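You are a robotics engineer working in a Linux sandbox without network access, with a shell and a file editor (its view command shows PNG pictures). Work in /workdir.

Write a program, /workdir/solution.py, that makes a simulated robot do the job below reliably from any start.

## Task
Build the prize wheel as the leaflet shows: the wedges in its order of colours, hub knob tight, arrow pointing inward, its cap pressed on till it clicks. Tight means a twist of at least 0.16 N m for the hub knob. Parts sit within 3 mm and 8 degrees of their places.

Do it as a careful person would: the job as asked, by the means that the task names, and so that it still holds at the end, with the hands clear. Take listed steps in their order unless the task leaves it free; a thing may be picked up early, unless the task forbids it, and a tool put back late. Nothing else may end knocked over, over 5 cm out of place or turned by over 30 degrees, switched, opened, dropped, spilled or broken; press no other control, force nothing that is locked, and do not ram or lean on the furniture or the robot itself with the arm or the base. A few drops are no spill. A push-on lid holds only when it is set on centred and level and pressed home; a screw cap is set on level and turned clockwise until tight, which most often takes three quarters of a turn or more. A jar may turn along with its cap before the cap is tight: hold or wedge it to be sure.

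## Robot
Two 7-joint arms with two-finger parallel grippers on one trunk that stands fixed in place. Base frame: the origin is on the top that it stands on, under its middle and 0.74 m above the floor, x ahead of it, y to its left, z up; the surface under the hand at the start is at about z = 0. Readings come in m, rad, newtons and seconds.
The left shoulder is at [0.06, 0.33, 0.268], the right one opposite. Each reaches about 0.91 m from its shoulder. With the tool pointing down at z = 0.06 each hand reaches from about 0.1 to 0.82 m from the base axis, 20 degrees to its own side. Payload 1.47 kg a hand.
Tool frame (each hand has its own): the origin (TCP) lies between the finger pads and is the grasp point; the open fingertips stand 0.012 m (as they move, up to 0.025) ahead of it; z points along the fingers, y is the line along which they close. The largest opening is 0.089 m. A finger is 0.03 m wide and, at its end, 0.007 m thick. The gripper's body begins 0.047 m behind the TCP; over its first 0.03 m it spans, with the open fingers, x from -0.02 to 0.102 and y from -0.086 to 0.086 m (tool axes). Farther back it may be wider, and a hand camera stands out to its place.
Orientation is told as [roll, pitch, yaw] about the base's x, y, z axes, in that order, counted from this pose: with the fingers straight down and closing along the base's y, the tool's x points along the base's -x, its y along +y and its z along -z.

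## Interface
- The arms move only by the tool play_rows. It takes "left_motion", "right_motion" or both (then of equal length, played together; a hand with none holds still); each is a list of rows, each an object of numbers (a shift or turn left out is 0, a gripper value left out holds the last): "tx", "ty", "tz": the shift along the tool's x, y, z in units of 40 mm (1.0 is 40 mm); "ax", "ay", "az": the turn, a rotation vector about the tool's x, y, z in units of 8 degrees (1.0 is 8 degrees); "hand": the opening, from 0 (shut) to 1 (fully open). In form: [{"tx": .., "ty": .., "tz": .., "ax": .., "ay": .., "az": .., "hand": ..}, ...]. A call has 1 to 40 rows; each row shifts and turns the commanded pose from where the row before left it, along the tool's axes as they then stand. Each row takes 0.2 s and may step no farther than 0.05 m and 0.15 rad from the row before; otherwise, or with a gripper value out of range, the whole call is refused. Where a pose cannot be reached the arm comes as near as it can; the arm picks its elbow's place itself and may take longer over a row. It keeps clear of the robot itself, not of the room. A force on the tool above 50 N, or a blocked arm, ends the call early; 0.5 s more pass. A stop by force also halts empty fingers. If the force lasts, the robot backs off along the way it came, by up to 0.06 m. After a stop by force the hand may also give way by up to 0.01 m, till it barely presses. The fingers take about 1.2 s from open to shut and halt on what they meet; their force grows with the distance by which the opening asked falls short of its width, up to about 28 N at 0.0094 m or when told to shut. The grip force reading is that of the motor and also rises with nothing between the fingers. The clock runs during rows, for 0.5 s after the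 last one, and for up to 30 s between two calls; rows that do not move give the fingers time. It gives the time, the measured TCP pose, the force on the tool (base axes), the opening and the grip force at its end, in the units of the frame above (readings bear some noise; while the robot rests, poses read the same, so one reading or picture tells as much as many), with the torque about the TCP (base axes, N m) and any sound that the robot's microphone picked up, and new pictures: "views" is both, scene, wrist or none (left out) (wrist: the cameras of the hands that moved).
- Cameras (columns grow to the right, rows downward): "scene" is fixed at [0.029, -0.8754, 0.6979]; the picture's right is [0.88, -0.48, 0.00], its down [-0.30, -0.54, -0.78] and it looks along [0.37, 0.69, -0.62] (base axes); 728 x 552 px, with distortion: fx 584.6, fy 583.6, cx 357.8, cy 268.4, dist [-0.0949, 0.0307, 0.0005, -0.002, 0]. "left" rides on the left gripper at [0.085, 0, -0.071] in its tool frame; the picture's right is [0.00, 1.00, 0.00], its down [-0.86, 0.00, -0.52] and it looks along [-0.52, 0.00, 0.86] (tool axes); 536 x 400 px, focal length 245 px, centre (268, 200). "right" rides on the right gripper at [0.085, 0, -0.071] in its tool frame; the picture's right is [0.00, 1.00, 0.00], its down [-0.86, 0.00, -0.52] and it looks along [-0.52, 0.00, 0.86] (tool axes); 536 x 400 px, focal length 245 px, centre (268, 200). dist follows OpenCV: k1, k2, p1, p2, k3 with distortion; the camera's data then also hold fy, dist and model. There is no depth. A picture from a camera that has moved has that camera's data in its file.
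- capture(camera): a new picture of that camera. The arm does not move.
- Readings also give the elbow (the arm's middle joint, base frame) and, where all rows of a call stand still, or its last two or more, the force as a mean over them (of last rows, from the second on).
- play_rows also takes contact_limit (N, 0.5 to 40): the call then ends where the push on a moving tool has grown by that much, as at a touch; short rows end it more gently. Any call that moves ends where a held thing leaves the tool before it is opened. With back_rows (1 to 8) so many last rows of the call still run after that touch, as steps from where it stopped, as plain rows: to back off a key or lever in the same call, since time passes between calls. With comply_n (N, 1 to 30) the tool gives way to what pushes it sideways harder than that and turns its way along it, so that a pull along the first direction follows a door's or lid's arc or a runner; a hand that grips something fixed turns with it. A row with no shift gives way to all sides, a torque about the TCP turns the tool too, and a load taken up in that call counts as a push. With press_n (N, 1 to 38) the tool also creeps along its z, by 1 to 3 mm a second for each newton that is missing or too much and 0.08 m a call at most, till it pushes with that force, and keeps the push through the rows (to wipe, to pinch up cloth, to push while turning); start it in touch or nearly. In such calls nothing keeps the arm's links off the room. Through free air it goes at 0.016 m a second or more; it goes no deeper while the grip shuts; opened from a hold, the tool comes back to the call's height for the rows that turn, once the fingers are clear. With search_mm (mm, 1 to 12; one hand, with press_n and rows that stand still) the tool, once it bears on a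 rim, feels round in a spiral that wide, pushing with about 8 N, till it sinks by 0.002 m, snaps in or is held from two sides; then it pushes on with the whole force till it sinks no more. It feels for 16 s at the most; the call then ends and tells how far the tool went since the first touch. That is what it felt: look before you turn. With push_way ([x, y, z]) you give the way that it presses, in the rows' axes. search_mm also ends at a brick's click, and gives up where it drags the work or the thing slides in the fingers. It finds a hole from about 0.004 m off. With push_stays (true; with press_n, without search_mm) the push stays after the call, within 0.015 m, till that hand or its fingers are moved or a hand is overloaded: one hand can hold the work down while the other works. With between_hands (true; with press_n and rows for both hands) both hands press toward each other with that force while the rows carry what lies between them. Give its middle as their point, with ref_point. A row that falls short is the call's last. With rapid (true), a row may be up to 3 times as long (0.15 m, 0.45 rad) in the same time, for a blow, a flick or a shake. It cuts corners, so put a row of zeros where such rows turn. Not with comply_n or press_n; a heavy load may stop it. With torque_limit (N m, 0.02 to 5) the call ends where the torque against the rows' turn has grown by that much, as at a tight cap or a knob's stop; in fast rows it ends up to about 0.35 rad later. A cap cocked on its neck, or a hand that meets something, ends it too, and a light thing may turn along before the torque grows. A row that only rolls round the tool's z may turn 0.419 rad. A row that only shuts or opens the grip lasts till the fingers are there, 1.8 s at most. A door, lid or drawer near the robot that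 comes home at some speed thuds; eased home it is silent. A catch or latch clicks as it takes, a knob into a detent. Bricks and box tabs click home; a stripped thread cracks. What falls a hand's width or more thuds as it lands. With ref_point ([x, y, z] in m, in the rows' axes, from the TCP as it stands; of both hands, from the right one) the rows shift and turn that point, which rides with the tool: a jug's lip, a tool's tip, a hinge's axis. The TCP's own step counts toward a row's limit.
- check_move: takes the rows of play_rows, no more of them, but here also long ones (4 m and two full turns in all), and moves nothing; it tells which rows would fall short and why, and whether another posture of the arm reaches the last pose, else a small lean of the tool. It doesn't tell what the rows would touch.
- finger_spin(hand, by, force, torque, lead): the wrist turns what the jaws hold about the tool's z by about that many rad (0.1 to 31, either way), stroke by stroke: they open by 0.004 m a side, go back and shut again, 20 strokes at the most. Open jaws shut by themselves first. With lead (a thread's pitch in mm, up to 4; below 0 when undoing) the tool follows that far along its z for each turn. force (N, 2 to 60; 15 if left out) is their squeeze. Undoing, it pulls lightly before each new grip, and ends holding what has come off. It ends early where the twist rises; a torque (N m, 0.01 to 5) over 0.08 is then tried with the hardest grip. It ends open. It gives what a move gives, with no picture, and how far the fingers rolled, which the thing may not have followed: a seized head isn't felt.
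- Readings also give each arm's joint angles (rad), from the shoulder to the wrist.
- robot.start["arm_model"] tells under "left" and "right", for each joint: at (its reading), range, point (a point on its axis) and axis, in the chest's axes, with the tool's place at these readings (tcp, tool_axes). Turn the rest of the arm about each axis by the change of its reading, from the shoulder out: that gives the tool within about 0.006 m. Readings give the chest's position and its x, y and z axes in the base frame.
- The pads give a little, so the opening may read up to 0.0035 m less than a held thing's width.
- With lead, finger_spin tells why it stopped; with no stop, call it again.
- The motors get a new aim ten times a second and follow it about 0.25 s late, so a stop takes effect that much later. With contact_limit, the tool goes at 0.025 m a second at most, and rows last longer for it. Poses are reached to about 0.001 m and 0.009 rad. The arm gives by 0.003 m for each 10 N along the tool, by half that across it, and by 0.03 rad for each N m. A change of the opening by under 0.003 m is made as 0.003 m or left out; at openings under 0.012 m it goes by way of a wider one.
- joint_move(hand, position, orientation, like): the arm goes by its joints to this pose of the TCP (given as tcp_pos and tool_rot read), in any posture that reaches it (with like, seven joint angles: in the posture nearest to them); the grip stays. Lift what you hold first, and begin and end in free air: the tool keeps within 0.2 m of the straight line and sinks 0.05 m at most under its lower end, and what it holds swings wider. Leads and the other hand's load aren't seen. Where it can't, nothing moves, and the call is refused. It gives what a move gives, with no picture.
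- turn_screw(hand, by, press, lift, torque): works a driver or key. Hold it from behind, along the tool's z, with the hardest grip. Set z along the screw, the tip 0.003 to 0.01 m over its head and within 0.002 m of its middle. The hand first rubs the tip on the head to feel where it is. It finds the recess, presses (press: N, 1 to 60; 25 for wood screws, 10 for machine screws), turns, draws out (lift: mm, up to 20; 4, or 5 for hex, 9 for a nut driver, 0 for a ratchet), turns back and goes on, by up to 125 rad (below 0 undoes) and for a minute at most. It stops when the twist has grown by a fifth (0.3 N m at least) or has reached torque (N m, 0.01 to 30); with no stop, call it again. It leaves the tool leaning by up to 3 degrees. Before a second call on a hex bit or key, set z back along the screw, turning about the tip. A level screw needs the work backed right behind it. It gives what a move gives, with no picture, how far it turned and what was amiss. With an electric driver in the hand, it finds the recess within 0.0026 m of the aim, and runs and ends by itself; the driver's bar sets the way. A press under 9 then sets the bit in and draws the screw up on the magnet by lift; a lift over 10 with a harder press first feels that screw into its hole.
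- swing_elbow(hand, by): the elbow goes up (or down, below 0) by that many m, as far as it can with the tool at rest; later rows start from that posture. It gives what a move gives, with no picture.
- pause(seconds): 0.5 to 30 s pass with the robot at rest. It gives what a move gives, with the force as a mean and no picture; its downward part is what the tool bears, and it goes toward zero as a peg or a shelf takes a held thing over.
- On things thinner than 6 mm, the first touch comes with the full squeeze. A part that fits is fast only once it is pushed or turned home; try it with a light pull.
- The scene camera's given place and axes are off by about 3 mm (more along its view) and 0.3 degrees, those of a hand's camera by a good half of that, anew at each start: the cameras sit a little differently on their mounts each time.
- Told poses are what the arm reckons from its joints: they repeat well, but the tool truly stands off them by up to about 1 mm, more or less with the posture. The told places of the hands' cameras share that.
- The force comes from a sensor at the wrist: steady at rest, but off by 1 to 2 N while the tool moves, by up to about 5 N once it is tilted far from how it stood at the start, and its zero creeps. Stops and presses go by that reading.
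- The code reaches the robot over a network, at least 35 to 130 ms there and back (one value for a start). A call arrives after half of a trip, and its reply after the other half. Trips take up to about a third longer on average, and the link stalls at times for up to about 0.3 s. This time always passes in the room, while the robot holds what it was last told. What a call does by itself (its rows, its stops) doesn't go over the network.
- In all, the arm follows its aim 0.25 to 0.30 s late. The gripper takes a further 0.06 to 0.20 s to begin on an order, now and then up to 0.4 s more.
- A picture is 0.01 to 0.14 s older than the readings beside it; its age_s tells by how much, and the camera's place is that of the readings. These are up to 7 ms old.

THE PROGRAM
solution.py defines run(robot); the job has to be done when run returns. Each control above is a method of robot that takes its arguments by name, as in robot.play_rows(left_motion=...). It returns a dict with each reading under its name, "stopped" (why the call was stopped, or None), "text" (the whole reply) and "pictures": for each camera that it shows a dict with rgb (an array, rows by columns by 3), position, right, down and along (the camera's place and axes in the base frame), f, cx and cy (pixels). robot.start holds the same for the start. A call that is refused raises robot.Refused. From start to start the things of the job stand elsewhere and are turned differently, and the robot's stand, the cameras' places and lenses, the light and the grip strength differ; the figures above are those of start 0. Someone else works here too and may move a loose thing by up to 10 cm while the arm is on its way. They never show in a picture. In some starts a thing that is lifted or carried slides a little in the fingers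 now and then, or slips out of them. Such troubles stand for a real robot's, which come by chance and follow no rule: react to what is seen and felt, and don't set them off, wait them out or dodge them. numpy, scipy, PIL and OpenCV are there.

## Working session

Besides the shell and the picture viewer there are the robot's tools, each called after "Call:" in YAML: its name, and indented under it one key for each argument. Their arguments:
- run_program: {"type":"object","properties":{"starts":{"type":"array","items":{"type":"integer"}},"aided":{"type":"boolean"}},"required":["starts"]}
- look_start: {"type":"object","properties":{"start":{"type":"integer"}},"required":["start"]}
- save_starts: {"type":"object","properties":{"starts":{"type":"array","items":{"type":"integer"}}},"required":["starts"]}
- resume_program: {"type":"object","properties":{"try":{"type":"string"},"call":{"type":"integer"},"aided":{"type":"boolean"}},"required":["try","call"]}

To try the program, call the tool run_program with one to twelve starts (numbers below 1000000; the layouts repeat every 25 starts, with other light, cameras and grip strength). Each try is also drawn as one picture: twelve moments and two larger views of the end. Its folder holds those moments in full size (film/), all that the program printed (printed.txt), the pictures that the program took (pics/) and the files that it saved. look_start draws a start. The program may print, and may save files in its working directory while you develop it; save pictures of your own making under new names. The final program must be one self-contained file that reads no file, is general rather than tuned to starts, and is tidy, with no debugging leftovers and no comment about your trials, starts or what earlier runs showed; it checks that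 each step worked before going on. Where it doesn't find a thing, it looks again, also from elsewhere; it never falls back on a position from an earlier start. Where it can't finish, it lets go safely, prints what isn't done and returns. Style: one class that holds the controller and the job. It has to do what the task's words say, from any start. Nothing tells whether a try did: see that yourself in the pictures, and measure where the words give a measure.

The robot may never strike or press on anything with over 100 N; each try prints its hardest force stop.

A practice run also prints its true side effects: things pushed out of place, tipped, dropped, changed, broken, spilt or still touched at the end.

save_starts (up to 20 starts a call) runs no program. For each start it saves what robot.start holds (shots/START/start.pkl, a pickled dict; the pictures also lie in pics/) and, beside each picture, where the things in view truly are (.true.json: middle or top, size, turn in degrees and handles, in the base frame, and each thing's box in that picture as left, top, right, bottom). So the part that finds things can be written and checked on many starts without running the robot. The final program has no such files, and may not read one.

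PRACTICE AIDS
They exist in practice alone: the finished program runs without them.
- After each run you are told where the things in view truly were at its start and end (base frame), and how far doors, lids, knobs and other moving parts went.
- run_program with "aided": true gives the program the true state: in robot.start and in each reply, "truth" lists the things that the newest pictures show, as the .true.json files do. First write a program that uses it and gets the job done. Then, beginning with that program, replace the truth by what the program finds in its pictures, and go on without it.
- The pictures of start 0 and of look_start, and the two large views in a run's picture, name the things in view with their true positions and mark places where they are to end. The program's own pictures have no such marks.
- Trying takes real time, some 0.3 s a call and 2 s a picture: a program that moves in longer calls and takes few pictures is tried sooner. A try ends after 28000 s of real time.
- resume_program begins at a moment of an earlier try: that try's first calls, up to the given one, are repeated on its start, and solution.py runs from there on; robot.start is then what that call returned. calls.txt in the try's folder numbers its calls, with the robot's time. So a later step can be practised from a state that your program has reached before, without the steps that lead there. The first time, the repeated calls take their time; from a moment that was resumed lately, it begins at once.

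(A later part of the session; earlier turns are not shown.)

```bash
cd /workdir && cat src/head.py src/geo.py src/kin.py src/parts.py
```

```text
"""Builds the prize wheel with two arms, guided by the cameras on the hands."""
import heapq
from itertools import chain, product

import cv2
import numpy as np
from numpy.linalg import inv, norm
from scipy.spatial.transform import Rotation

X, Y, Z = np.eye(3)
HANDS = ("left", "right")
DOWN = np.diag([-1.0, 1.0, -1.0])
LENS = np.array([[0, -0.85588, -0.51718, 0.085], [1, 0, 0, 0], [0, -0.51718, 0.85588, -0.071], [0, 0, 0, 1]])
WIDEST = 0.0888
CARRY_HEIGHT = 0.095
JOINT_ROOM = np.array([0.4, 0.4, 0.4, 0.16, 0.4, 0.4, 0.4])
FAINT_EDGE = 2.0
FIXED = 1e-4
FAIR, SURE = 0.4, 0.62
STOPOVER = 2.0
KNOB_TORQUE = 0.24
HARDEST_PUSH = 44
OPPONENT_COLOURS = np.array([[0.33, 0.9, -0.45], [0.34, -0.9, -0.45], [0.33, 0, 0.9]], np.float32)
OFF_TABLE = 0.075
TABLE_TINT = np.array([-0.12, -0.08])

# Colours as ranges of hue (degrees), saturation and log brightness against the table.
COLOURS = {
    "blue": ((86, 140), (0.15, 9), (-9, 9)),
    "purple": ((45, 88), (0.18, 9), (-9, 9)),
    "red": ((-30, 20), (0.25, 9), (-9, 9)),
    "orange": ((-72, -32), (0.38, 9), (-9, 9)),
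    "wood": ((-85, -35), (0.13, 0.6), (-9, 9)),
    "yellow": ((-100, -66), (0.25, 9), (-9, 9)),
    "brass": ((-105, -50), (0.12, 9), (-9, 9)),
    "teal": ((150, 195), (0.18, 9), (-9, 9)),
    "white": ((0, 360), (0, 0.09), (-0.6, 9)),
    "steel": ((0, 360), (0, 0.25), (-9, 9)),
    "black": ((0, 360), (0, 0.2), (-9, -0.3)),
    "print": ((0, 360), (0.2, 9), (-9, 9)),
}


def turn(axis, angle):
    """Rotation matrices about one axis, for one angle or an array of them."""
    return Rotation.from_rotvec(np.multiply.outer(angle, np.asarray(axis, float))).as_matrix()


def frame(position=(0, 0, 0), yaw=0.0, axes=None):
    T = np.eye(4)
    T[:3, :3] = turn(Z, yaw) if axes is None else axes
    T[:3, 3] = position
    return T


def raised(T, height):
    return frame([0, 0, height]) @ T


def apply(T, points):
    return np.asarray(points, float) @ T[:3, :3].T + T[:3, 3]


def yaw_of(T):
    return np.arctan2(T[1, 0], T[0, 0])


def wrap(angle, period=2 * np.pi):
    return (angle + period / 2) % period - period / 2


def circle(radius, centre=(0, 0), count=48):
    a = np.arange(count) * 2 * np.pi / count
    return np.c_[np.cos(a), np.sin(a)] * radius + centre


def square(side, centre=(0, 0), yaw=0.0):
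    a = yaw + np.pi / 4 + np.arange(4) * np.pi / 2
    return np.c_[np.cos(a), np.sin(a)] * side / np.sqrt(2) + centre


def line(start, end, face_a, face_b, step):
    """Samples of the edge between two faces, as rows of point, tangent and both normals."""
    start, end = np.asarray(start, float), np.asarray(end, float)
    length = norm(end - start)
    count = max(1, int(length / step))
    share = (np.arange(count) + 0.5) / count
    rest = np.r_[(end - start) / length, face_a, face_b]
    return np.c_[start + np.outer(share, end - start), np.tile(rest, (count, 1))]


def prism(outline, low, high, step=0.002, foot=True, crisp=True, holes=()):
    """An upright convex solid: the edges that a camera may see, and its corners.

    The top edges of one that is not crisp count only where they are part of its outline.
    """
    edges = []
    for ring, outer in [(outline, True)] + [(hole[::-1], False) for hole in holes]:
        ahead = np.roll(ring, -1, axis=0)
        normals = np.cross(np.c_[ahead - ring, np.zeros(len(ring))], Z)
        normals /= norm(normals, axis=1)[:, None]
        for a, b, n, before in zip(ring, ahead, normals, np.roll(normals, 1, axis=0)):
            edges.append(line([*a, high], [*b, high], n, Z if crisp else 0.1 * Z, step))
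            if outer and foot:
                edges.append(line([*a, low], [*b, low], n, -Z, step))
            if outer:
                edges.append(line([*a, low + 0.001], [*a, high - 0.001], n, before, step))
    corners = np.vstack([np.c_[outline, np.full(len(outline), z)] for z in (low, high)])
    return np.vstack(edges), corners


def encloses(corners, points, margin):
    """Which of these points lie within a prism, by at least a margin."""
    outline = corners[:len(corners) // 2]
    inward = np.cross(Z, np.roll(outline, -1, axis=0) - outline)
    depth = np.einsum("nmi,mi->nm", points[:, None] - outline, inward / norm(inward, axis=1)[:, None]).min(1)
    return (depth > margin) & (points[:, 2] > corners[0, 2] + margin) & (points[:, 2] < corners[-1, 2] - margin)


def project(view, points):
    """Pixel positions of points in the base frame; far outside for those behind the camera."""
    local = (np.asarray(points, float) - view["pose"][:3, 3]) @ view["pose"][:3, :3]
    depth = np.maximum(local[..., 2], 1e-4)
    x, y = local[..., 0] / depth, local[..., 1] / depth
    k1, k2, p1, p2, k3 = view["dist"]
    if k1:
        r = np.minimum(x * x + y * y, 2.0)
        gain = 1 + r * (k1 + r * (k2 + r * k3))
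        x, y = (x * gain + 2 * p1 * x * y + p2 * (r + 2 * x * x),
                y * gain + 2 * p2 * x * y + p1 * (r + 2 * y * y))
    return np.clip(np.stack([x, y], -1) * view["focal"] + view["centre"], -2e3, 2e3)


def unproject(view, pixels, height):
    """Where the rays through these pixels meet a level plane; NaN where they do not."""
    K = np.diag([*view["focal"], 1.0])
    K[:2, 2] = view["centre"]
    flat = cv2.undistortPoints(np.asarray(pixels, float).reshape(-1, 1, 2), K, view["dist"])
    rays = np.c_[flat[:, 0], np.ones(len(flat))] @ view["pose"][:3, :3].T
    eye = view["pose"][:3, 3]
    return eye + rays * ((height - eye[2]) / np.where(rays[:, 2] < -0.05, rays[:, 2], np.nan))[:, None]


def sample(image, pixels):
    """Bilinear values at an array of pixel positions; zero outside the image."""
    flat = np.asarray(pixels, np.float32).reshape(-1, 2)
    padded = np.resize(flat, (-(-len(flat) // 1024), 1024, 2))
    values = cv2.remap(image, padded, None, cv2.INTER_LINEAR)
    return values.reshape(-1, *image.shape[2:])[:len(flat)].reshape(pixels.shape[:-1] + image.shape[2:])


def paint(mask, view, corners, value=1):
    hull = cv2.convexHull(np.round(project(view, corners)).astype(np.int32))
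    cv2.fillConvexPoly(mask, hull, value)


def visible_edges(model, T, view, crease=0.5):
    """The edge samples of a model at pose T that this view shows: its outline, and creases this crisp."""
    eye = apply(inv(T), view["pose"][:3, 3])
    mask = view["hidden"].copy()
    found = []
    for edges, corners in model[::-1]:
        sight = eye - edges[:, :3]
        front_a = np.sum(sight * edges[:, 6:9], 1) > 0
        front_b = np.sum(sight * edges[:, 9:12], 1) > 0
        seen = edges[(front_a != front_b) | (front_a & (edges[:, 11] > crease))]
        if len(seen):
            free = 1 - cv2.dilate(mask, np.ones((5, 5), np.uint8))
            found.append(seen[sample(free, project(view, apply(T, seen[:, :3]))) > 0])
        if len(corners):
            paint(mask, view, apply(T, corners))
    return np.vstack(found) if found else np.zeros((0, 12))


def edge_normals(view, T, edges):
    """Pixel positions of edge samples and the unit normals of the edges there."""
    uv = project(view, apply(T, edges[:, :3]))
    along = project(view, apply(T, edges[:, :3] + 1e-4 * edges[:, 3:6])) - uv
    along /= norm(along, axis=1)[:, None] + 1e-12
    return uv, along[:, ::-1] * [1, -1]


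def trace(view, uv, normal, reach):
    """Signed distance along each normal to the clearest colour step nearby, and its strength."""
    steps = np.arange(-reach - 0.5, reach + 0.6, 0.5)
    spots = uv[:, None] + steps[None, :, None] * normal[:, None]
    along = normal[:, None, ::-1] * [1, -1]
    slope = sum(sample(view["du"], spots + k * along) * normal[:, None, :1]
                + sample(view["dv"], spots + k * along) * normal[:, None, 1:] for k in (-1, 0, 1))
    strength = norm(slope, axis=2) / 3
    left, mid, right = strength[:, :-2], strength[:, 1:-1], strength[:, 2:]
    merit = np.where((mid > left) & (mid >= right), mid, 0) * np.exp(-0.7 * (steps[1:-1] / reach) ** 2)
    rows, best = np.arange(len(uv)), merit.argmax(1)
    a, b, c = left[rows, best], mid[rows, best], right[rows, best]
    offset = steps[1:-1][best] + 0.25 * np.clip((a - c) / np.minimum(a - 2 * b + c, -1e-6), -1, 1)
    return offset, np.where(merit[rows, best] > 0, b, 0)


def nudged(T, change):
    """T shifted and turned about its own origin, by a change given in its own axes."""
    return T @ frame(change[:3], axes=Rotation.from_rotvec(change[3:]).as_matrix())


def refine(model, T, views, spread, reaches=(4, 3, 2, 2)):
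    """Fit a model's edges to the pictures, held near T by a spread for each of its six freedoms.

    Gives the pose and the share of the visible edges that the pictures confirm.
    """
    spread, change, support = np.asarray(spread, float), np.zeros(6), 0.0
    for reach in reaches:
        now, rows = nudged(T, change), []
        for view in views:
            edges = visible_edges(model, now, view)
            if len(edges):
                uv, normal = edge_normals(view, now, edges)
                slopes = [np.sum((project(view, apply(nudged(T, change + 1e-5 * unit), edges[:, :3]))
                                  - uv) * normal, 1) / 1e-5 for unit in np.eye(6)]
                rows.append(np.c_[np.transpose(slopes), np.transpose(trace(view, uv, normal, reach))])
        if sum(map(len, rows)) < 8:
            return T, 0.0
        rows = np.vstack(rows)
        J, offset, strength = rows[:, :6] * spread, rows[:, 6], rows[:, 7]
        trust, step = np.clip((strength - FAINT_EDGE) / 6, 0, 1), np.zeros(6)
        for scale in np.array([1, 0.6, 0.4, 0.3, 0.25, 0.25]) * reach:
            weight = trust / (1 + ((offset - J @ step) / scale) ** 2) ** 2
            step = np.linalg.solve((J.T * weight) @ J + np.eye(6), (J.T * weight) @ offset - change / spread)
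        change = change + step * spread
        support = np.mean((np.abs(offset - J @ step) < 0.9) & (strength > FAINT_EDGE))
    return nudged(T, change), support


def best_match(model, poses, shifts, views):
    """Of these poses, each with all of these shifts, the one whose edges lie best on those of the pictures."""
    best = (-1.0, poses[0])
    for T in poses:
        total, count = np.zeros(len(shifts)), 10
        for view in views:
            edges = visible_edges(model, T, view, 0.05)
            edges = edges[::len(edges) // 100 + 1]
            if len(edges):
                normal = edge_normals(view, T, edges)[1]
                uv = project(view, apply(T, edges[:, :3]) + shifts[:, None])
                slope = norm(sample(view["du"], uv) * normal[:, :1] + sample(view["dv"], uv) * normal[:, 1:], axis=2)
                total, count = total + np.sum(slope / (slope + 8), 1), count + len(edges)
        if total.max() / count > best[0]:
            best = (total.max() / count, frame(shifts[total.argmax()]) @ T)
    return best[1]


def search(model, T, views, radius, turns=(0.0,)):
    """The best match on a level grid of shifts and turns round T."""
    pixel = min(norm(view["pose"][:3, 3] - T[:3, 3]) / view["focal"][0] for view in views)
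    ticks = np.linspace(-radius, radius, 2 * int(np.clip(radius / (1.5 * pixel), 1, 12)) + 1)
    shifts = np.stack(np.meshgrid(ticks, ticks, [0.0]), -1).reshape(-1, 3) @ T[:3, :3].T
    return best_match(model, [T @ frame(yaw=angle) for angle in turns], shifts, views)


def fingertip(opening):
    """How far the fingertips stand ahead of the TCP at this opening."""
    return np.sqrt(0.055 ** 2 - (opening / 2 - 0.0089) ** 2) - 0.03


def arm_geometry(model, chest):
    """An arm's links as they lie with all its joints at zero."""
    R, shift, points, axes = np.eye(3), np.array(chest, float), [], []
    for axis, point, angle in zip(np.array(model["axis"]), np.array(model["point"]), model["at"]):
        points.append(R @ point + shift)
        axes.append(R @ axis)
        back = turn(axis / norm(axis), -angle)
        shift, R = shift + R @ (point - back @ point), R @ back
    links = np.diff([points[1], points[3], points[4], R @ model["tcp"] + shift], axis=0) * [1, 0, 1]
    return {"shoulder": points[1], "links": links, "sign": np.round(np.sum(axes, 1)),
            "limits": np.array(model["range"])}


def forward(arm, postures):
    """For rows of joint angles: the tool's poses, and balls (centre, radius) that enclose the links."""
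    q, (upper, fore, hand) = np.atleast_2d(postures) * arm["sign"], arm["links"]
    A = turn(Z, q[:, 0]) @ turn(Y, q[:, 1]) @ turn(Z, q[:, 2])
    B = A @ turn(Y, q[:, 3])
    C = B @ turn(Z, q[:, 4]) @ turn(Y, q[:, 5])
    elbow = arm["shoulder"] + A @ upper
    wrist = elbow + B @ fore
    tool = np.tile(np.eye(4), (len(q), 1, 1))
    tool[:, :3, :3], tool[:, :3, 3] = C @ turn(Z, q[:, 6] + np.pi), wrist + C @ hand
    centres = [arm["shoulder"] + A @ (upper * [0, 0, share]) for share in (0.4, 0.7)] + [elbow]
    centres += [elbow + B @ (fore * [1, 0, share]) for share in (0.2, 0.45, 0.7)]
    centres += [wrist, wrist + C @ (hand * X)]
    radii = np.tile([0.075, 0.06, 0.085, 0.055, 0.055, 0.06, 0.06, 0.06], (len(q), 1))
    return tool, np.dstack([np.stack(centres, 1), radii])


def inverse(arm, poses, count=90):
    """Joint angles for these tool poses, for many places of the elbow, and the pose that each is for."""
    upper, fore, hand = arm["links"]
    index = np.repeat(np.arange(len(poses)), count)
    roll = np.tile(np.linspace(0, 2 * np.pi, count, endpoint=False), len(poses))
    x, y, z, tcp = np.moveaxis(poses[index, :3], -1, 0)
    x6 = np.cos(roll)[:, None] * x + np.sin(roll)[:, None] * y
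    wrist = tcp - hand[2] * z - hand[0] * x6 - arm["shoulder"]
    with np.errstate(invalid="ignore"):
        q4 = np.arccos((np.sum(wrist ** 2, 1) - upper @ upper - fore @ fore) / (2 * norm(upper) * norm(fore)))
        q4 += np.arctan2(upper[0], upper[2]) - np.arctan2(fore[0], fore[2])
        across = upper[0] * np.cos(q4) - upper[2] * np.sin(q4) + fore[0]
        along = upper[0] * np.sin(q4) + upper[2] * np.cos(q4) + fore[2]
        a, b = np.sum(wrist * x6, 1), np.sum(wrist * z, 1)
        q6 = np.arctan2(-a, b) - np.arccos(along / np.hypot(a, b))
    z5 = np.cos(q6)[:, None] * z - np.sin(q6)[:, None] * x6
    x5 = np.cross(np.cross(z, x6), z5)
    x4 = (wrist - along[:, None] * z5) / across[:, None]
    y4 = np.cross(z5, x4)
    z3 = np.cos(q4)[:, None] * z5 - np.sin(q4)[:, None] * x4
    q = np.c_[np.arctan2(z3[:, 1], z3[:, 0]), np.arccos(np.clip(z3[:, 2], -1, 1)),
              np.arctan2(y4[:, 2], -np.cross(y4, z3)[:, 2]), q4,
              np.arctan2(np.sum(x5 * y4, 1), np.sum(x5 * x4, 1)), q6, np.pi - roll]
    q = np.vstack([q, q * [1, -1, 1, 1, 1, 1, 1] + [np.pi, 0, np.pi, 0, 0, 0, 0]]) * arm["sign"]
    centre = arm["limits"].mean(1)
    q = wrap(q - centre) + centre
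    usable = joint_margin(arm, q).min(1) > 0.06
    return np.tile(index, 2)[usable], q[usable]


def joint_margin(arm, postures):
    return np.minimum(postures - arm["limits"][:, 0], arm["limits"][:, 1] - postures)


def hand_balls(opening, load=()):
    """Balls in the tool's frame that enclose the hand, its camera, and a part given by its corners."""
    balls = [(0, 0, -0.2, 0.048), (0, 0, -0.15, 0.048), (0, 0, -0.1, 0.045), (-0.04, 0, -0.15, 0.035),
             (0.055, 0, -0.11, 0.025)] + [(0.082, y, -0.069, 0.022) for y in (-0.045, -0.015, 0.015, 0.045)]
    for side in (1, -1):
        tip, y = fingertip(opening), side * opening / 2
        balls += [(0, side * 0.03, -0.075, 0.028), (0, y + side * 0.018, tip - 0.066, 0.022)]
        balls += [(x, y + side * radius, tip - back, radius)
                  for x in (-0.01, 0, 0.01) for back, radius in ((0.004, 0.004), (0.016, 0.005), (0.032, 0.006))]
    return np.array(balls + [(*corner, 0) for corner in load])


def carried(poses, balls):
    """Balls given in the tool's frame, at each of these poses."""
    centres = np.einsum("nij,mj->nmi", poses[:, :3, :3], balls[:, :3]) + poses[:, None, :3, 3]
    return np.dstack([centres, np.tile(balls[:, 3], (len(poses), 1))])


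def bounds(corners, T=np.eye(4), slant=-Z):
    """Ten planes that enclose these corners at pose T, as rows of outward normal and offset."""
    normals = np.vstack([np.c_[circle(1, count=8), np.zeros(8)], Z, slant]) @ T[:3, :3].T
    return np.c_[normals, (apply(T, corners) @ normals.T).max(0)]


def pillar(centre, radius, low, high):
    return prism(circle(radius, centre[:2], 16), low, high, 1)[1]


def gap_to_solids(balls, solids):
    """For each set of balls, its least distance from the solids, each given by its planes."""
    centres, gap = balls[..., :3].reshape(-1, 3).T, np.ones(balls.shape[0] * balls.shape[1])
    for planes in solids:
        gap = np.minimum(gap, (planes[:, :3] @ centres - planes[:, 3:]).max(0))
    return (gap.reshape(balls.shape[:2]) - balls[..., 3]).min(1)


def gap_to_balls(balls, others):
    """For each set of balls, its least distance from the others."""
    distance = norm(balls[:, :, None, :3] - others[..., None, :, :3], axis=-1)
    return (distance - balls[:, :, None, 3] - others[..., None, :, 3]).min((1, 2))


def strain(gap, wanted):
    """A cost that is nil with the wanted room, grows as it shrinks, and is endless without any."""
    return np.where(gap > 0, 3 * np.maximum(1 - gap / wanted, 0) ** 2, np.inf)


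def ranked(costs):
    return np.argsort(costs)[:np.isfinite(costs).sum()]


def between(start, goal, step=0.04):
    """Postures on the even way from one to another."""
    return np.linspace(start, goal, int(np.abs((goal - start) * [1, 1, 1, 1, 0.6, 0.6, 0.3]).max() / step) + 3)


def other(hand):
    return HANDS[hand == "left"]


def box(low, high):
    return np.stack(np.meshgrid(*zip(low, high)), -1).reshape(-1, 3)


def washer(outer, inner, low, high):
    return [prism(circle(outer), low, high, holes=[circle(inner, count=24)])]


def base_model():
    socket = prism(square(0.025, SOCKET[:2, 3], np.pi / 4), BASE_TOP, SOCKET_TOP, 0.0017, foot=False,
                   holes=[square(0.0168, SOCKET[:2, 3], np.pi / 4)])
    return [prism(square(0.24), 0, BASE_TOP, 0.007), socket,
            prism(circle(0.006, count=24), 0.03, 0.0715, foot=False),
            prism(circle(0.004, count=24), 0.0715, STUD_TOP, foot=False)]


def disc_model():
    ribs = [line(spoke @ [0.022, side * 0.00125, 0.0113], spoke @ [0.097, side * 0.00125, 0.0113],
                 spoke @ Y * side, Z, 0.006)
            for spoke in turn(Z, (np.arange(8) + 0.5) * np.pi / 4) for side in (1, -1)]
    return [prism(circle(0.1078, count=96), 0, 0.012, 0.01, holes=[circle(0.1026, count=96)]),
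            (np.vstack(ribs), np.zeros((0, 3))),
            prism(circle(0.017), 0.01, 0.03, foot=False, holes=[circle(0.0062, count=24)])]


def wedge_model():
    """A wedge, with its origin under the peg and its x pointing away from the wheel's middle."""
    arc = np.linspace(-1, 1, 13) * (np.pi / 8 - np.arcsin(0.0022 / 0.101))
    outline = np.vstack([[0.0205, -0.0061], np.c_[np.cos(arc), np.sin(arc)] * 0.1009, [0.0205, 0.0061]])
    return [prism(outline - [PEG_RADIUS, 0], 0.0008, 0.0076, 0.0023),
            prism(circle(0.006, count=24), 0.008, 0.0241, foot=False)]


def arrow_model():
    """The arrow, with its origin under the hole and its x toward the tip."""
    half = np.array([[-0.01, -0.01], [0.0095, -0.01], [0.05, -0.001]])
    return [prism(np.vstack([half, half[::-1] * [1, -1]]), 0, 0.01, 0.0017, holes=[square(0.0096)])]


def finger_model():
    """Edges of the fully open fingers in the tool's frame."""
    tip, edges = fingertip(WIDEST), []
    for ends in ([[0.011, 0, -0.00135], [-0.011, 0, -0.00135]], [[-0.0146, 0, -0.004], [-0.0146, 0, -0.03]],
                 [[0.0135, 0.002, 0], [0.0135, 0.0055, 0]], [[0.015, 0.00734, -0.002], [0.015, 0.00734, -0.012]],
                 [[0.015, 0.00826, -0.017], [0.015, 0.00826, -0.035]]):
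        edges += [line(*(np.add(ends, [0, WIDEST / 2, tip]) * [1, side, 1]), Z, -Z, 0.0008) for side in (1, -1)]
    return [(np.vstack(edges), np.zeros((0, 3)))]


def grasps(kind, lean, endwise=False):
    """Poses of the tool, in a part's frame, that grip it with this lean; the arrow may be taken by its ends."""
    width, height, period = GRIPS[kind]
    width, origin = (ARROW_LENGTH, frame([0.02, 0, 0], np.pi / 2)) if endwise else (width, np.eye(4))
    offset = 0.007 * np.clip(lean / 0.2, -1, 1)
    grasp = (frame([0, 0, height + (0.015 - abs(offset)) * np.sin(abs(lean))], axes=DOWN @ turn(Y, -lean))
             @ frame([-offset, 0, -fingertip(width)]))
    return np.array([origin @ frame(yaw=yaw) @ grasp for yaw in np.arange(0, 6.28, period or np.pi / 8)])


def span(kind, grasp):
    """A part's width between the fingers in a grasp."""
    return ARROW_LENGTH if kind == "arrow" and abs(grasp[0, 1]) > 0.7 else GRIPS[kind][0]


def lean_cost(poses):
    """How much these tool poses are disliked for not standing upright."""
    lean = np.arccos(np.clip(-poses[:, 2, 2], -1, 1))
    return 8 * lean ** 2 + 2 * lean


def leaflet_points(spots):
    """Points on the leaning leaflet, from metres to the left of its middle and shares of its height."""
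    left, share = np.moveaxis(np.asarray(spots, float), -1, 0)
    return np.stack([0.15 * share, left, 0.003 + 0.262 * share], -1)


def leaflet_model():
    corners = leaflet_points([(0.21, 0), (-0.21, 0), (-0.21, 1), (0.21, 1)])
    edges = [line(a, b, Z, -Z, 0.009) for a, b in zip(corners, np.roll(corners, -1, axis=0))]
    return [(np.vstack(edges), np.vstack([corners, corners * [1.3, 1, 0]]))]


BASE_TOP, SOCKET_TOP, STUD_TOP, PEG_RADIUS, ARROW_LENGTH = 0.018, 0.04, 0.083, 0.0878, 0.06
SOCKET = frame([0.1, 0.1, 0], -0.75 * np.pi)
WEDGES = ("red", "purple", "yellow", "teal")
POINTER = ("post", "arrow", "cap")

# For each kind of part: its model, its colour, and the turn after which it looks the same.
SHAPES = {
    "base": (base_model(), "blue", np.pi / 2),
    "bearing": (washer(0.0189, 0.007, 0.0007, 0.0116), "steel", 0),
    "disc": (disc_model(), "wood", np.pi / 4),
    **{colour: (wedge_model(), colour, 2 * np.pi) for colour in WEDGES},
    "ring": (washer(0.029, 0.0175, 0.0015, 0.0108), "white", 0),
    "spacer": (washer(0.021, 0.0064, 0.001, 0.0095), "brass", 0),
    "knob": ([prism(circle(0.012), 0, 0.0135), prism(circle(0.0175), 0.0135, 0.0237)], "black", 0),
    "post": ([prism(square(0.016), 0, 0.0515, 0.0017), prism(square(0.008), 0.0515, 0.073, 0.0013, foot=False)],
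             "wood", np.pi / 2),
    "arrow": (arrow_model(), "orange", 2 * np.pi),
    "cap": ([prism(square(0.02), 0.0004, 0.015, 0.0013, crisp=False)], "white", np.pi / 2),
}

# For each kind of part: its width between the fingers, how high the fingertips stand, and the turn between grips.
GRIPS = {
    "bearing": (0.038, 0.0025, 0), "disc": (0.034, 0.0145, 0), **dict.fromkeys(WEDGES, (0.012, 0.011, 0)),
    "ring": (0.058, 0.0022, 0), "spacer": (0.042, 0.0022, 0), "knob": (0.035, 0.012, 0),
    "post": (0.016, 0.032, np.pi / 2), "arrow": (0.02, 0.0022, np.pi), "cap": (0.02, 0.004, np.pi / 2),
}

# For each kind of part: the part that it goes on, and the heights above the table of its seat,
# of the mouth where the fit gets close, and of what it has to clear on the way there.
SEATS = {
    "bearing": ("base", 0.02, 0.0765, STUD_TOP), "disc": ("base", 0.032, 0.0715, STUD_TOP),
    **dict.fromkeys(WEDGES, ("disc", 0.038, 0.0435, 0.046)), "ring": ("disc", 0.046, 0.062, STUD_TOP),
    "spacer": ("disc", 0.062, 0.0715, STUD_TOP), "knob": ("disc", 0.0735, STUD_TOP, STUD_TOP),
    "post": ("base", 0.02, SOCKET_TOP, SOCKET_TOP), "arrow": ("post", 0.0715, 0.093, 0.093),
    "cap": ("post", 0.0815, 0.093, 0.093),
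}

# For each kind that the fingertips may push home: the opening for that, and the height of the face pushed.
PUSHES = {"bearing": (0.026, 0.012), "disc": (0.022, 0.03), "ring": (0.042, 0.012), "spacer": (0.024, 0.01),
          "post": (0.0, 0.073), "arrow": (0.013, 0.01), "cap": (0.0, 0.016)}

# Shifts (along the fingers' width, along their closing line) that are tried when a part will not go in.
PROBES = np.array([(0, 0), (0, 0), (0.8, 0), (-0.8, 0), (0, 0.7), (0, -0.7), (1.6, 0), (-1.6, 0),
                   (0.9, 0.9), (-0.9, -0.9), (0.9, -0.9), (-0.9, 0.9), (2.4, 0), (-2.4, 0)]) / 1000
LEAFLET, FINGERS = leaflet_model(), finger_model()
TABLE = np.array([[0, 0, 1.0, 0]])

# In the leaflet's frame: where the kit is laid out, and the wall and the room kept for the neighbours' things.
WORK_AREA = np.array([[-0.62, -0.61], [0.19, 0.66]])
SURROUNDINGS = [box((0.21, -3, -1), (2, 3, 3)), box((-0.7, -3, -1), (0.21, -0.68, 0.11)),
                box((-0.02, -3, -1), (0.21, -0.75, 0.28)), box((-0.02, 0.72, -1), (0.21, 3, 0.28))]
```

```bash
cd /workdir && sed -n 215,275p src/job.py; cat src/ctl.py
```

```text
        costs = self.efforts(hand, seats[None] @ poses[:, None], width + 0.01, 0.04, but)[0].min(1)
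        if kind in WEDGES:
            aside = np.abs(np.arctan2(poses[:, 0, 1], poses[:, 1, 1]))
            costs += np.where(aside < 1.2, 1.5 * aside ** 2, np.inf)
        return np.where(poses[:, 2, 2] < (-0.999 if kind == "knob" else -0.9), costs, np.inf)

    def free_spots(self, kind, but=None):
        """Poses on the table where a part could be laid down, with room for the fingers."""
        size = norm(corners_of(SHAPES[kind][0])[:, :2], axis=1).max()
        cells = self.work_cells()
        local = apply(inv(self.leaflet), cells)
        cells = cells[(np.abs(local[:, 1]) < 0.56 - size) & (local[:, 0] > -0.5 + size) & (cells[:, 0] > 0.08 + size)]
        balls = np.c_[cells[:, :2], np.full((len(cells), 2), [0.004, max(size + 0.012, 0.055)])][:, None]
        free = gap_to_solids(balls, self.solids(but) + self.fixtures("left") + self.fixtures("right")) > 0
        return np.array([frame(cell) for cell in cells[free]]).reshape(-1, 4, 4)

    def stopovers(self, kind, but=None):
        """Free poses on the table, and the strain of taking a part from there to its seat."""
        spots, grips = self.free_spots(kind, but), np.vstack([grasps(kind, lean) for lean in (0, -0.2, 0.2, 0.35)])
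        poses = (spots[:, None] @ np.array([frame(yaw=k * np.pi / 4) for k in range(8)])).reshape(-1, 4, 4)
        costs = np.full(len(poses), 20.0)
        for hand in HANDS if len(poses) else ():
            onward = self.seating(hand, kind, grips, but) + lean_cost(grips)
            lifting = self.efforts(hand, poses @ grips[onward.argmin()], GRIPS[kind][0] + 0.022, 0.08, but)[0]
            costs = np.minimum(costs, lifting + onward.min() + norm(poses[:, :2, 3] - self.seats(kind)[0, :2, 3], axis=1))
        return poses, costs

    def plans(self, part):
        """Ways to take up a part, the easiest first: cost, hand, grasp, and whether it can then be seated."""
        kind, found, stops = part["kind"], [], None
        for leans in ((0,), (-0.2, 0.2, -0.4, 0.35), (-0.6, -0.8, -1.0)):
            options = list(self.grips(part, leans))
            for hand, poses, costs, _ in options:
                costs = costs + self.seating(hand, kind, poses, part)
                found += [(costs[k], hand, poses[k], True) for k in ranked(costs)[:3]]
            for hand, poses, costs, _ in sorted(options, key=lambda option: option[2].min()):
                for k in ranked(costs)[:2]:
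                    if costs[k] + STOPOVER < min([plan[0] for plan in found] + [np.inf]):
                        spots, onward = stops = stops or self.stopovers(kind, part)
                        if len(spots):
                            there = self.efforts(hand, spots @ poses[k], span(kind, poses[k]) + 0.012, 0.08, part)[0]
                            found.append((costs[k] + STOPOVER + (there + onward).min(), hand, poses[k], False))
            found = sorted((plan for plan in found if np.isfinite(plan[0])), key=lambda plan: plan[0])
            if found and found[0][0] < 2:
                break
        return found

    def approach(self, hand, goal, lifts, opening, but=None):
        """Travel to a place straight above a tool pose, as high as the first lift that works."""
        low, cost = self.postures(hand, goal[None], opening, but, count=180)
        for lift in lifts if np.isfinite(cost[0]) else ():
            high, cost = self.postures(hand, raised(goal, lift)[None], self.opening(hand), near=low[0], count=180)
            if np.isfinite(cost[0]) and self.travel(hand, high[0], low[0]):
                return self.reaches(hand, goal)
            if self.held[hand] and not self.holding(hand):
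                break
        return False

    # Handling a part

    def holding(self, hand):
class PrizeWheel:
    """The controller of both arms, and the job."""

    def __init__(self, robot):
        self.robot, self.state = robot, robot.start
        self.arms = {hand: arm_geometry(robot.start["arm_model"][hand], robot.start["chest position"])
                     for hand in HANDS}
        self.cast = {hand: table_tint(robot.start["pictures"][hand]["rgb"]) - TABLE_TINT for hand in HANDS}
        self.lens = dict.fromkeys(HANDS, LENS)
        self.finger_views = {hand: [] for hand in HANDS}
        self.held = dict.fromkeys(HANDS)
        self.leaflet, self.colours, self.parts, self.sounds = None, None, [], ""

    # Readings and pictures

    def tool(self, hand):
        axes = Rotation.from_euler("xyz", self.state[hand + "_tool_rot"]).as_matrix() @ DOWN
        return frame(self.state[hand + "_tcp_pos"], axes=axes)

    def joints(self, hand):
        return np.array(self.state[hand + "_joint angles"])

    def opening(self, hand):
        return self.state[hand + "_gripper_width"]

    def view(self, hand):
        """The newest picture of a hand's camera, prepared for finding colours and edges."""
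        picture = self.state["pictures"][hand]
        axes = Rotation.from_matrix(np.c_[picture["right"], picture["down"], picture["along"]]).as_matrix()
        tool = frame(self.state[hand + "_tcp_pos"], axes=axes @ LENS[:3, :3].T)
        view = prepare(picture, self.cast[hand])
        if self.opening(hand) > WIDEST - 0.0005 and len(self.finger_views[hand]) < 4:
            self.finger_views[hand].append({**view, "pose": LENS, "hidden": view["hidden"].copy()})
            fingers, support = refine(FINGERS, np.eye(4), self.finger_views[hand], [0.002] * 6, (8, 6, 4, 3, 2, 2))
            if support > 0.5:
                self.lens[hand] = inv(fingers) @ LENS
        view.update(tool=tool, pose=tool @ self.lens[hand])
        hide_fingers(view, self.opening(hand))
        return view

    def look(self, hand):
        self.play(hand, [{}], views="wrist")
        return self.view(hand)

    # What the arms have to keep clear of

    def fixtures(self, hand):
        """The wall, the leaflet, the neighbours' things, the camera mast and the other arm's column."""
        column = self.arms[other(hand)]["shoulder"]
        solids = [bounds(corners) for corners in (
            pillar((0, 0), 0.08, 0, 0.11), pillar((-0.08, 0), 0.08, 0, 1.0),
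            pillar(column, 0.06, 0, 0.2), pillar(column, 0.085, 0.2, 0.33))]
        solids += [bounds(corners, self.leaflet) for corners in SURROUNDINGS]
        return solids + [bounds(LEAFLET[0][1], self.leaflet, np.array([-0.262, 0, 0.15]) / 0.302)]

    def solids(self, but=None):
        return [bounds(corners, part["pose"]) for part in self.parts if part is not but
                for _, corners in SHAPES[part["kind"]][0] if len(corners)]

    def own_gap(self, hand, links, tool_balls):
        """The room between the hand or wrist and the same arm's column and upper arm."""
        column = bounds(pillar(self.arms[hand]["shoulder"], 0.05, 0, 0.32))
        far_end = np.concatenate([links[:, 6:], tool_balls], 1)
        return np.minimum(gap_to_solids(far_end, [column]), gap_to_balls(far_end, links[:, :2]) + 0.015)

    def body(self, hand, postures):
        """Balls that enclose the whole arm and what it holds, in each of these postures."""
        tools, links = forward(self.arms[hand], postures)
        held = self.held[hand]
        load = apply(held["pose"], corners_of(SHAPES[held["kind"]][0])[::3]) if held else ()
        return np.concatenate([links, carried(tools, hand_balls(self.opening(hand), load))], 1)

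    def postures(self, hand, poses, opening, but=None, near=None, count=72):
        """For each tool pose the arm's best posture, and its strain: endless where there is none."""
        arm, fixtures = self.arms[hand], self.fixtures(hand)
        balls = carried(poses, hand_balls(opening))
        bulky = balls[0, :, 3] > 0.01
        solids = fixtures + self.solids(but)
        crowded = (strain(gap_to_solids(balls[:, bulky], solids + [TABLE]), 0.03)
                   + strain(gap_to_solids(balls[:, ~bulky], solids), 0.01))
        usable = np.flatnonzero(np.isfinite(crowded))
        costs, best = np.full(len(poses), np.inf), np.zeros((len(poses), 7))
        index, q = inverse(arm, poses[usable], count)
        if len(q):
            index, links = usable[index], forward(arm, q)[1]
            outward = np.cross(Z, links[:, 6, :3] - arm["shoulder"])
            swing = np.sum((links[:, 2, :3] - arm["shoulder"]) * outward, 1) / norm(outward, axis=1)
            cost = (crowded[index] + strain(joint_margin(arm, q), JOINT_ROOM).sum(1) + strain(q[:, 3] - 0.42, 0.4)
                    + strain(gap_to_solids(links[:, 2:], fixtures + [TABLE]) - 0.01, 0.08)
                    + strain(self.own_gap(hand, links, balls[index][:, bulky]), 0.04)
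                    + 20 * swing ** 2 + 0.15 * (q[:, 2] ** 2 + q[:, 4] ** 2))
            if near is not None:
                cost += 2 * np.abs(q - near).sum(1)
            order = np.argsort(-cost)
            costs[index[order]], best[index[order]] = cost[order], q[order]
        return best, costs

    # Moves

    def play(self, hand, rows, **options):
        """Play rows, and tell why they were stopped, if they were."""
        self.state = self.robot.play_rows(**{hand + "_motion": rows}, **options)
        self.sounds += "".join(self.state["text"].partition("heard:")[2].splitlines()[:1])
        return self.state["stopped"] or ""

    def rows(self, hand, goal, step=0.03):
        """Rows along the straight way to a pose."""
        change = inv(self.tool(hand)) @ goal
        spin = Rotation.from_matrix(change[:3, :3]).as_rotvec()
        count = int(min(40, max(1, np.ceil(norm(change[:3, 3]) / step), np.ceil(norm(spin) / 0.12))))
        shifts = change[:3, 3] @ Rotation.from_rotvec(np.outer(np.arange(count), spin / count)).as_matrix()
        return [dict(zip(("tx", "ty", "tz", "ax", "ay", "az"),
                         map(float, np.r_[shift / 0.04, np.degrees(spin) / 8] / count))) for shift in shifts]

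    def move(self, hand, goal, step=0.03, opening=None, **options):
        """Go straight to a pose, and tell why that was stopped, if it was."""
        rows = self.rows(hand, goal, step)
        if opening is not None:
            rows[0]["hand"] = min(opening / WIDEST, 1.0)
        return self.play(hand, rows, **options)

    def reaches(self, hand, goal):
        """Whether the robot itself holds the straight way to a pose to be in reach."""
        text = self.robot.check_move(**{hand + "_motion": self.rows(hand, goal)})["text"]
        if "fall short" in text: print("   SHORT", text[:200])  #D
        return "fall short" not in text

    def rise(self, hand, height, **options):
        return self.move(hand, raised(self.tool(hand), height), **options)

    def grip(self, hand, opening):
        self.play(hand, [{"hand": min(opening / WIDEST, 1.0)}])

    def settle(self, hand, goal, within=0.00035):
        """Step toward a pose till the readings agree with it."""
        for _ in range(4):
            error = inv(self.tool(hand)) @ goal
            if (norm((goal - self.tool(hand))[:2, 3]) < within and norm(error[:3, 3]) < 0.001
                    and Rotation.from_matrix(error[:3, :3]).magnitude() < 0.008):
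                return
            self.move(hand, goal, 0.01)

    def route(self, hand, goal, blockers=None):
        """Postures by way of which the arm gets to a goal without touching anything."""
        arm, start = self.arms[hand], self.joints(hand)
        fixtures, solids = self.fixtures(hand), self.solids() + [TABLE]
        stops, checked = [start, goal], {}

        def clear(a, b):
            q = between(stops[a], stops[b])
            balls, tcp = self.body(hand, q), forward(arm, q)[0][:, :3, 3]
            gaps = [(gap_to_solids(balls[:, 2:], fixtures), 0.025), (gap_to_solids(balls[:, 6:], solids), 0.015),
                    (self.own_gap(hand, balls[:, :8], balls[:, 8:]), 0.01)]
            if blockers is not None:
                gaps.append((gap_to_balls(balls, blockers), 0.02))
            ends = [k for k, stop in ((0, a), (-1, b)) if stop < 2]
            straight = np.linspace(tcp[0], tcp[-1], 20)
            return (all(gap.min() > min([wanted, *(gap[ends] - 0.003)]) for gap, wanted in gaps)
                    and norm(tcp[:, None] - straight, axis=2).min(1).max() < 0.15
                    and tcp[:, 2].min() > tcp[[0, -1], 2].min() - 0.035)

        if clear(0, 1):
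            return [goal]
        for q in np.linspace(start, goal, 5):
            T = forward(arm, q)[0][0]
            outward = (T[:3, 3] - arm["shoulder"]) * [1, 1, 0]
            inward = outward * (0.33 / norm(outward) - 1)
            poses = np.array([frame(pull * inward + lift * Z) @ T for pull in (0, 1) for lift in (0, 0.05, 0.13, 0.28)])
            found, costs = self.postures(hand, poses, self.opening(hand), near=q, count=48)
            stops += list(found[np.isfinite(costs)])
        effort = 0.8 + np.abs(np.array(stops)[:, None] - stops).max(2) + 0.2 * norm(np.array(stops)[:, None] - stops, axis=2)
        queue, reached = [(0.0, [0])], set()
        while queue:
            spent, way = heapq.heappop(queue)
            if way[-1] in reached or (len(way) > 1 and not clear(*way[-2:])):
                continue
            if way[-1] == 1:
                return [stops[k] for k in way[1:]]
            reached.add(way[-1])
            for k in set(range(len(stops))) - reached:
                ahead = effort[k, 1] * (k != 1) - effort[way[-1], 1] * (len(way) > 1)
                heapq.heappush(queue, (spent + effort[way[-1], k] + ahead, way + [k]))
        return None

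    def follow(self, hand, route, halvings=2):
        """Go from posture to posture, in halves where a whole step is refused; tells whether that worked."""
        for q in route:
            T = forward(self.arms[hand], q)[0][0]
            angles = Rotation.from_matrix(T[:3, :3] @ DOWN).as_euler("xyz")
            try:
                self.state = self.robot.joint_move(hand=hand, position=T[:3, 3].tolist(),
                                                   orientation=angles.tolist(), like=q.tolist())
            except self.robot.Refused:
                if not (halvings and self.follow(hand, [(self.joints(hand) + q) / 2, q], halvings - 1)):
                    return False
            if self.state["stopped"]:
                return False
        return True

    def give_way(self, hand, swept):
        """Take an idle arm out of the room that the other one needs."""
        if gap_to_balls(self.body(hand, self.joints(hand)), swept)[0] > 0.1:
            return True
        shoulder = self.arms[hand]["shoulder"]
        poses = np.array([frame([*shoulder[:2], 0.33], np.sign(shoulder[1]) * bearing)
                          @ frame([radius, 0, 0], np.pi) @ frame(axes=DOWN)
                          for bearing in np.arange(-0.3, 2.0, 0.3) for radius in (0.3, 0.45, 0.58)])
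        q, costs = self.postures(hand, poses, self.opening(hand))
        gaps, way = gap_to_balls(self.body(hand, q), swept), np.abs(q - self.joints(hand)).max(1)
        costs += strain(gaps - 0.02, 0.25) + 60 * np.maximum(0.11 - gaps, 0) + 0.2 * way
        blockers = self.body(other(hand), self.joints(other(hand)))[0]
        for k in ranked(costs)[:6]:
            route = self.route(hand, q[k], blockers)
            if way[k] < 0.05 or (route and self.follow(hand, route)):
                return True
        return gap_to_balls(self.body(hand, self.joints(hand)), swept)[0] > 0.06

    def travel(self, hand, goal, then=None):
        """Go through free air to a posture, with room to go on to another one; tell whether that worked."""
        route = self.route(hand, goal)
        if route is None:
            return False
        stops = [self.joints(hand), *route, goal if then is None else then]
        swept = self.body(hand, np.vstack([between(a, b, 0.25) for a, b in zip(stops, stops[1:])])).reshape(-1, 4)
        return self.give_way(other(hand), swept[swept[:, 3] != 0.004]) and self.follow(hand, route)
```

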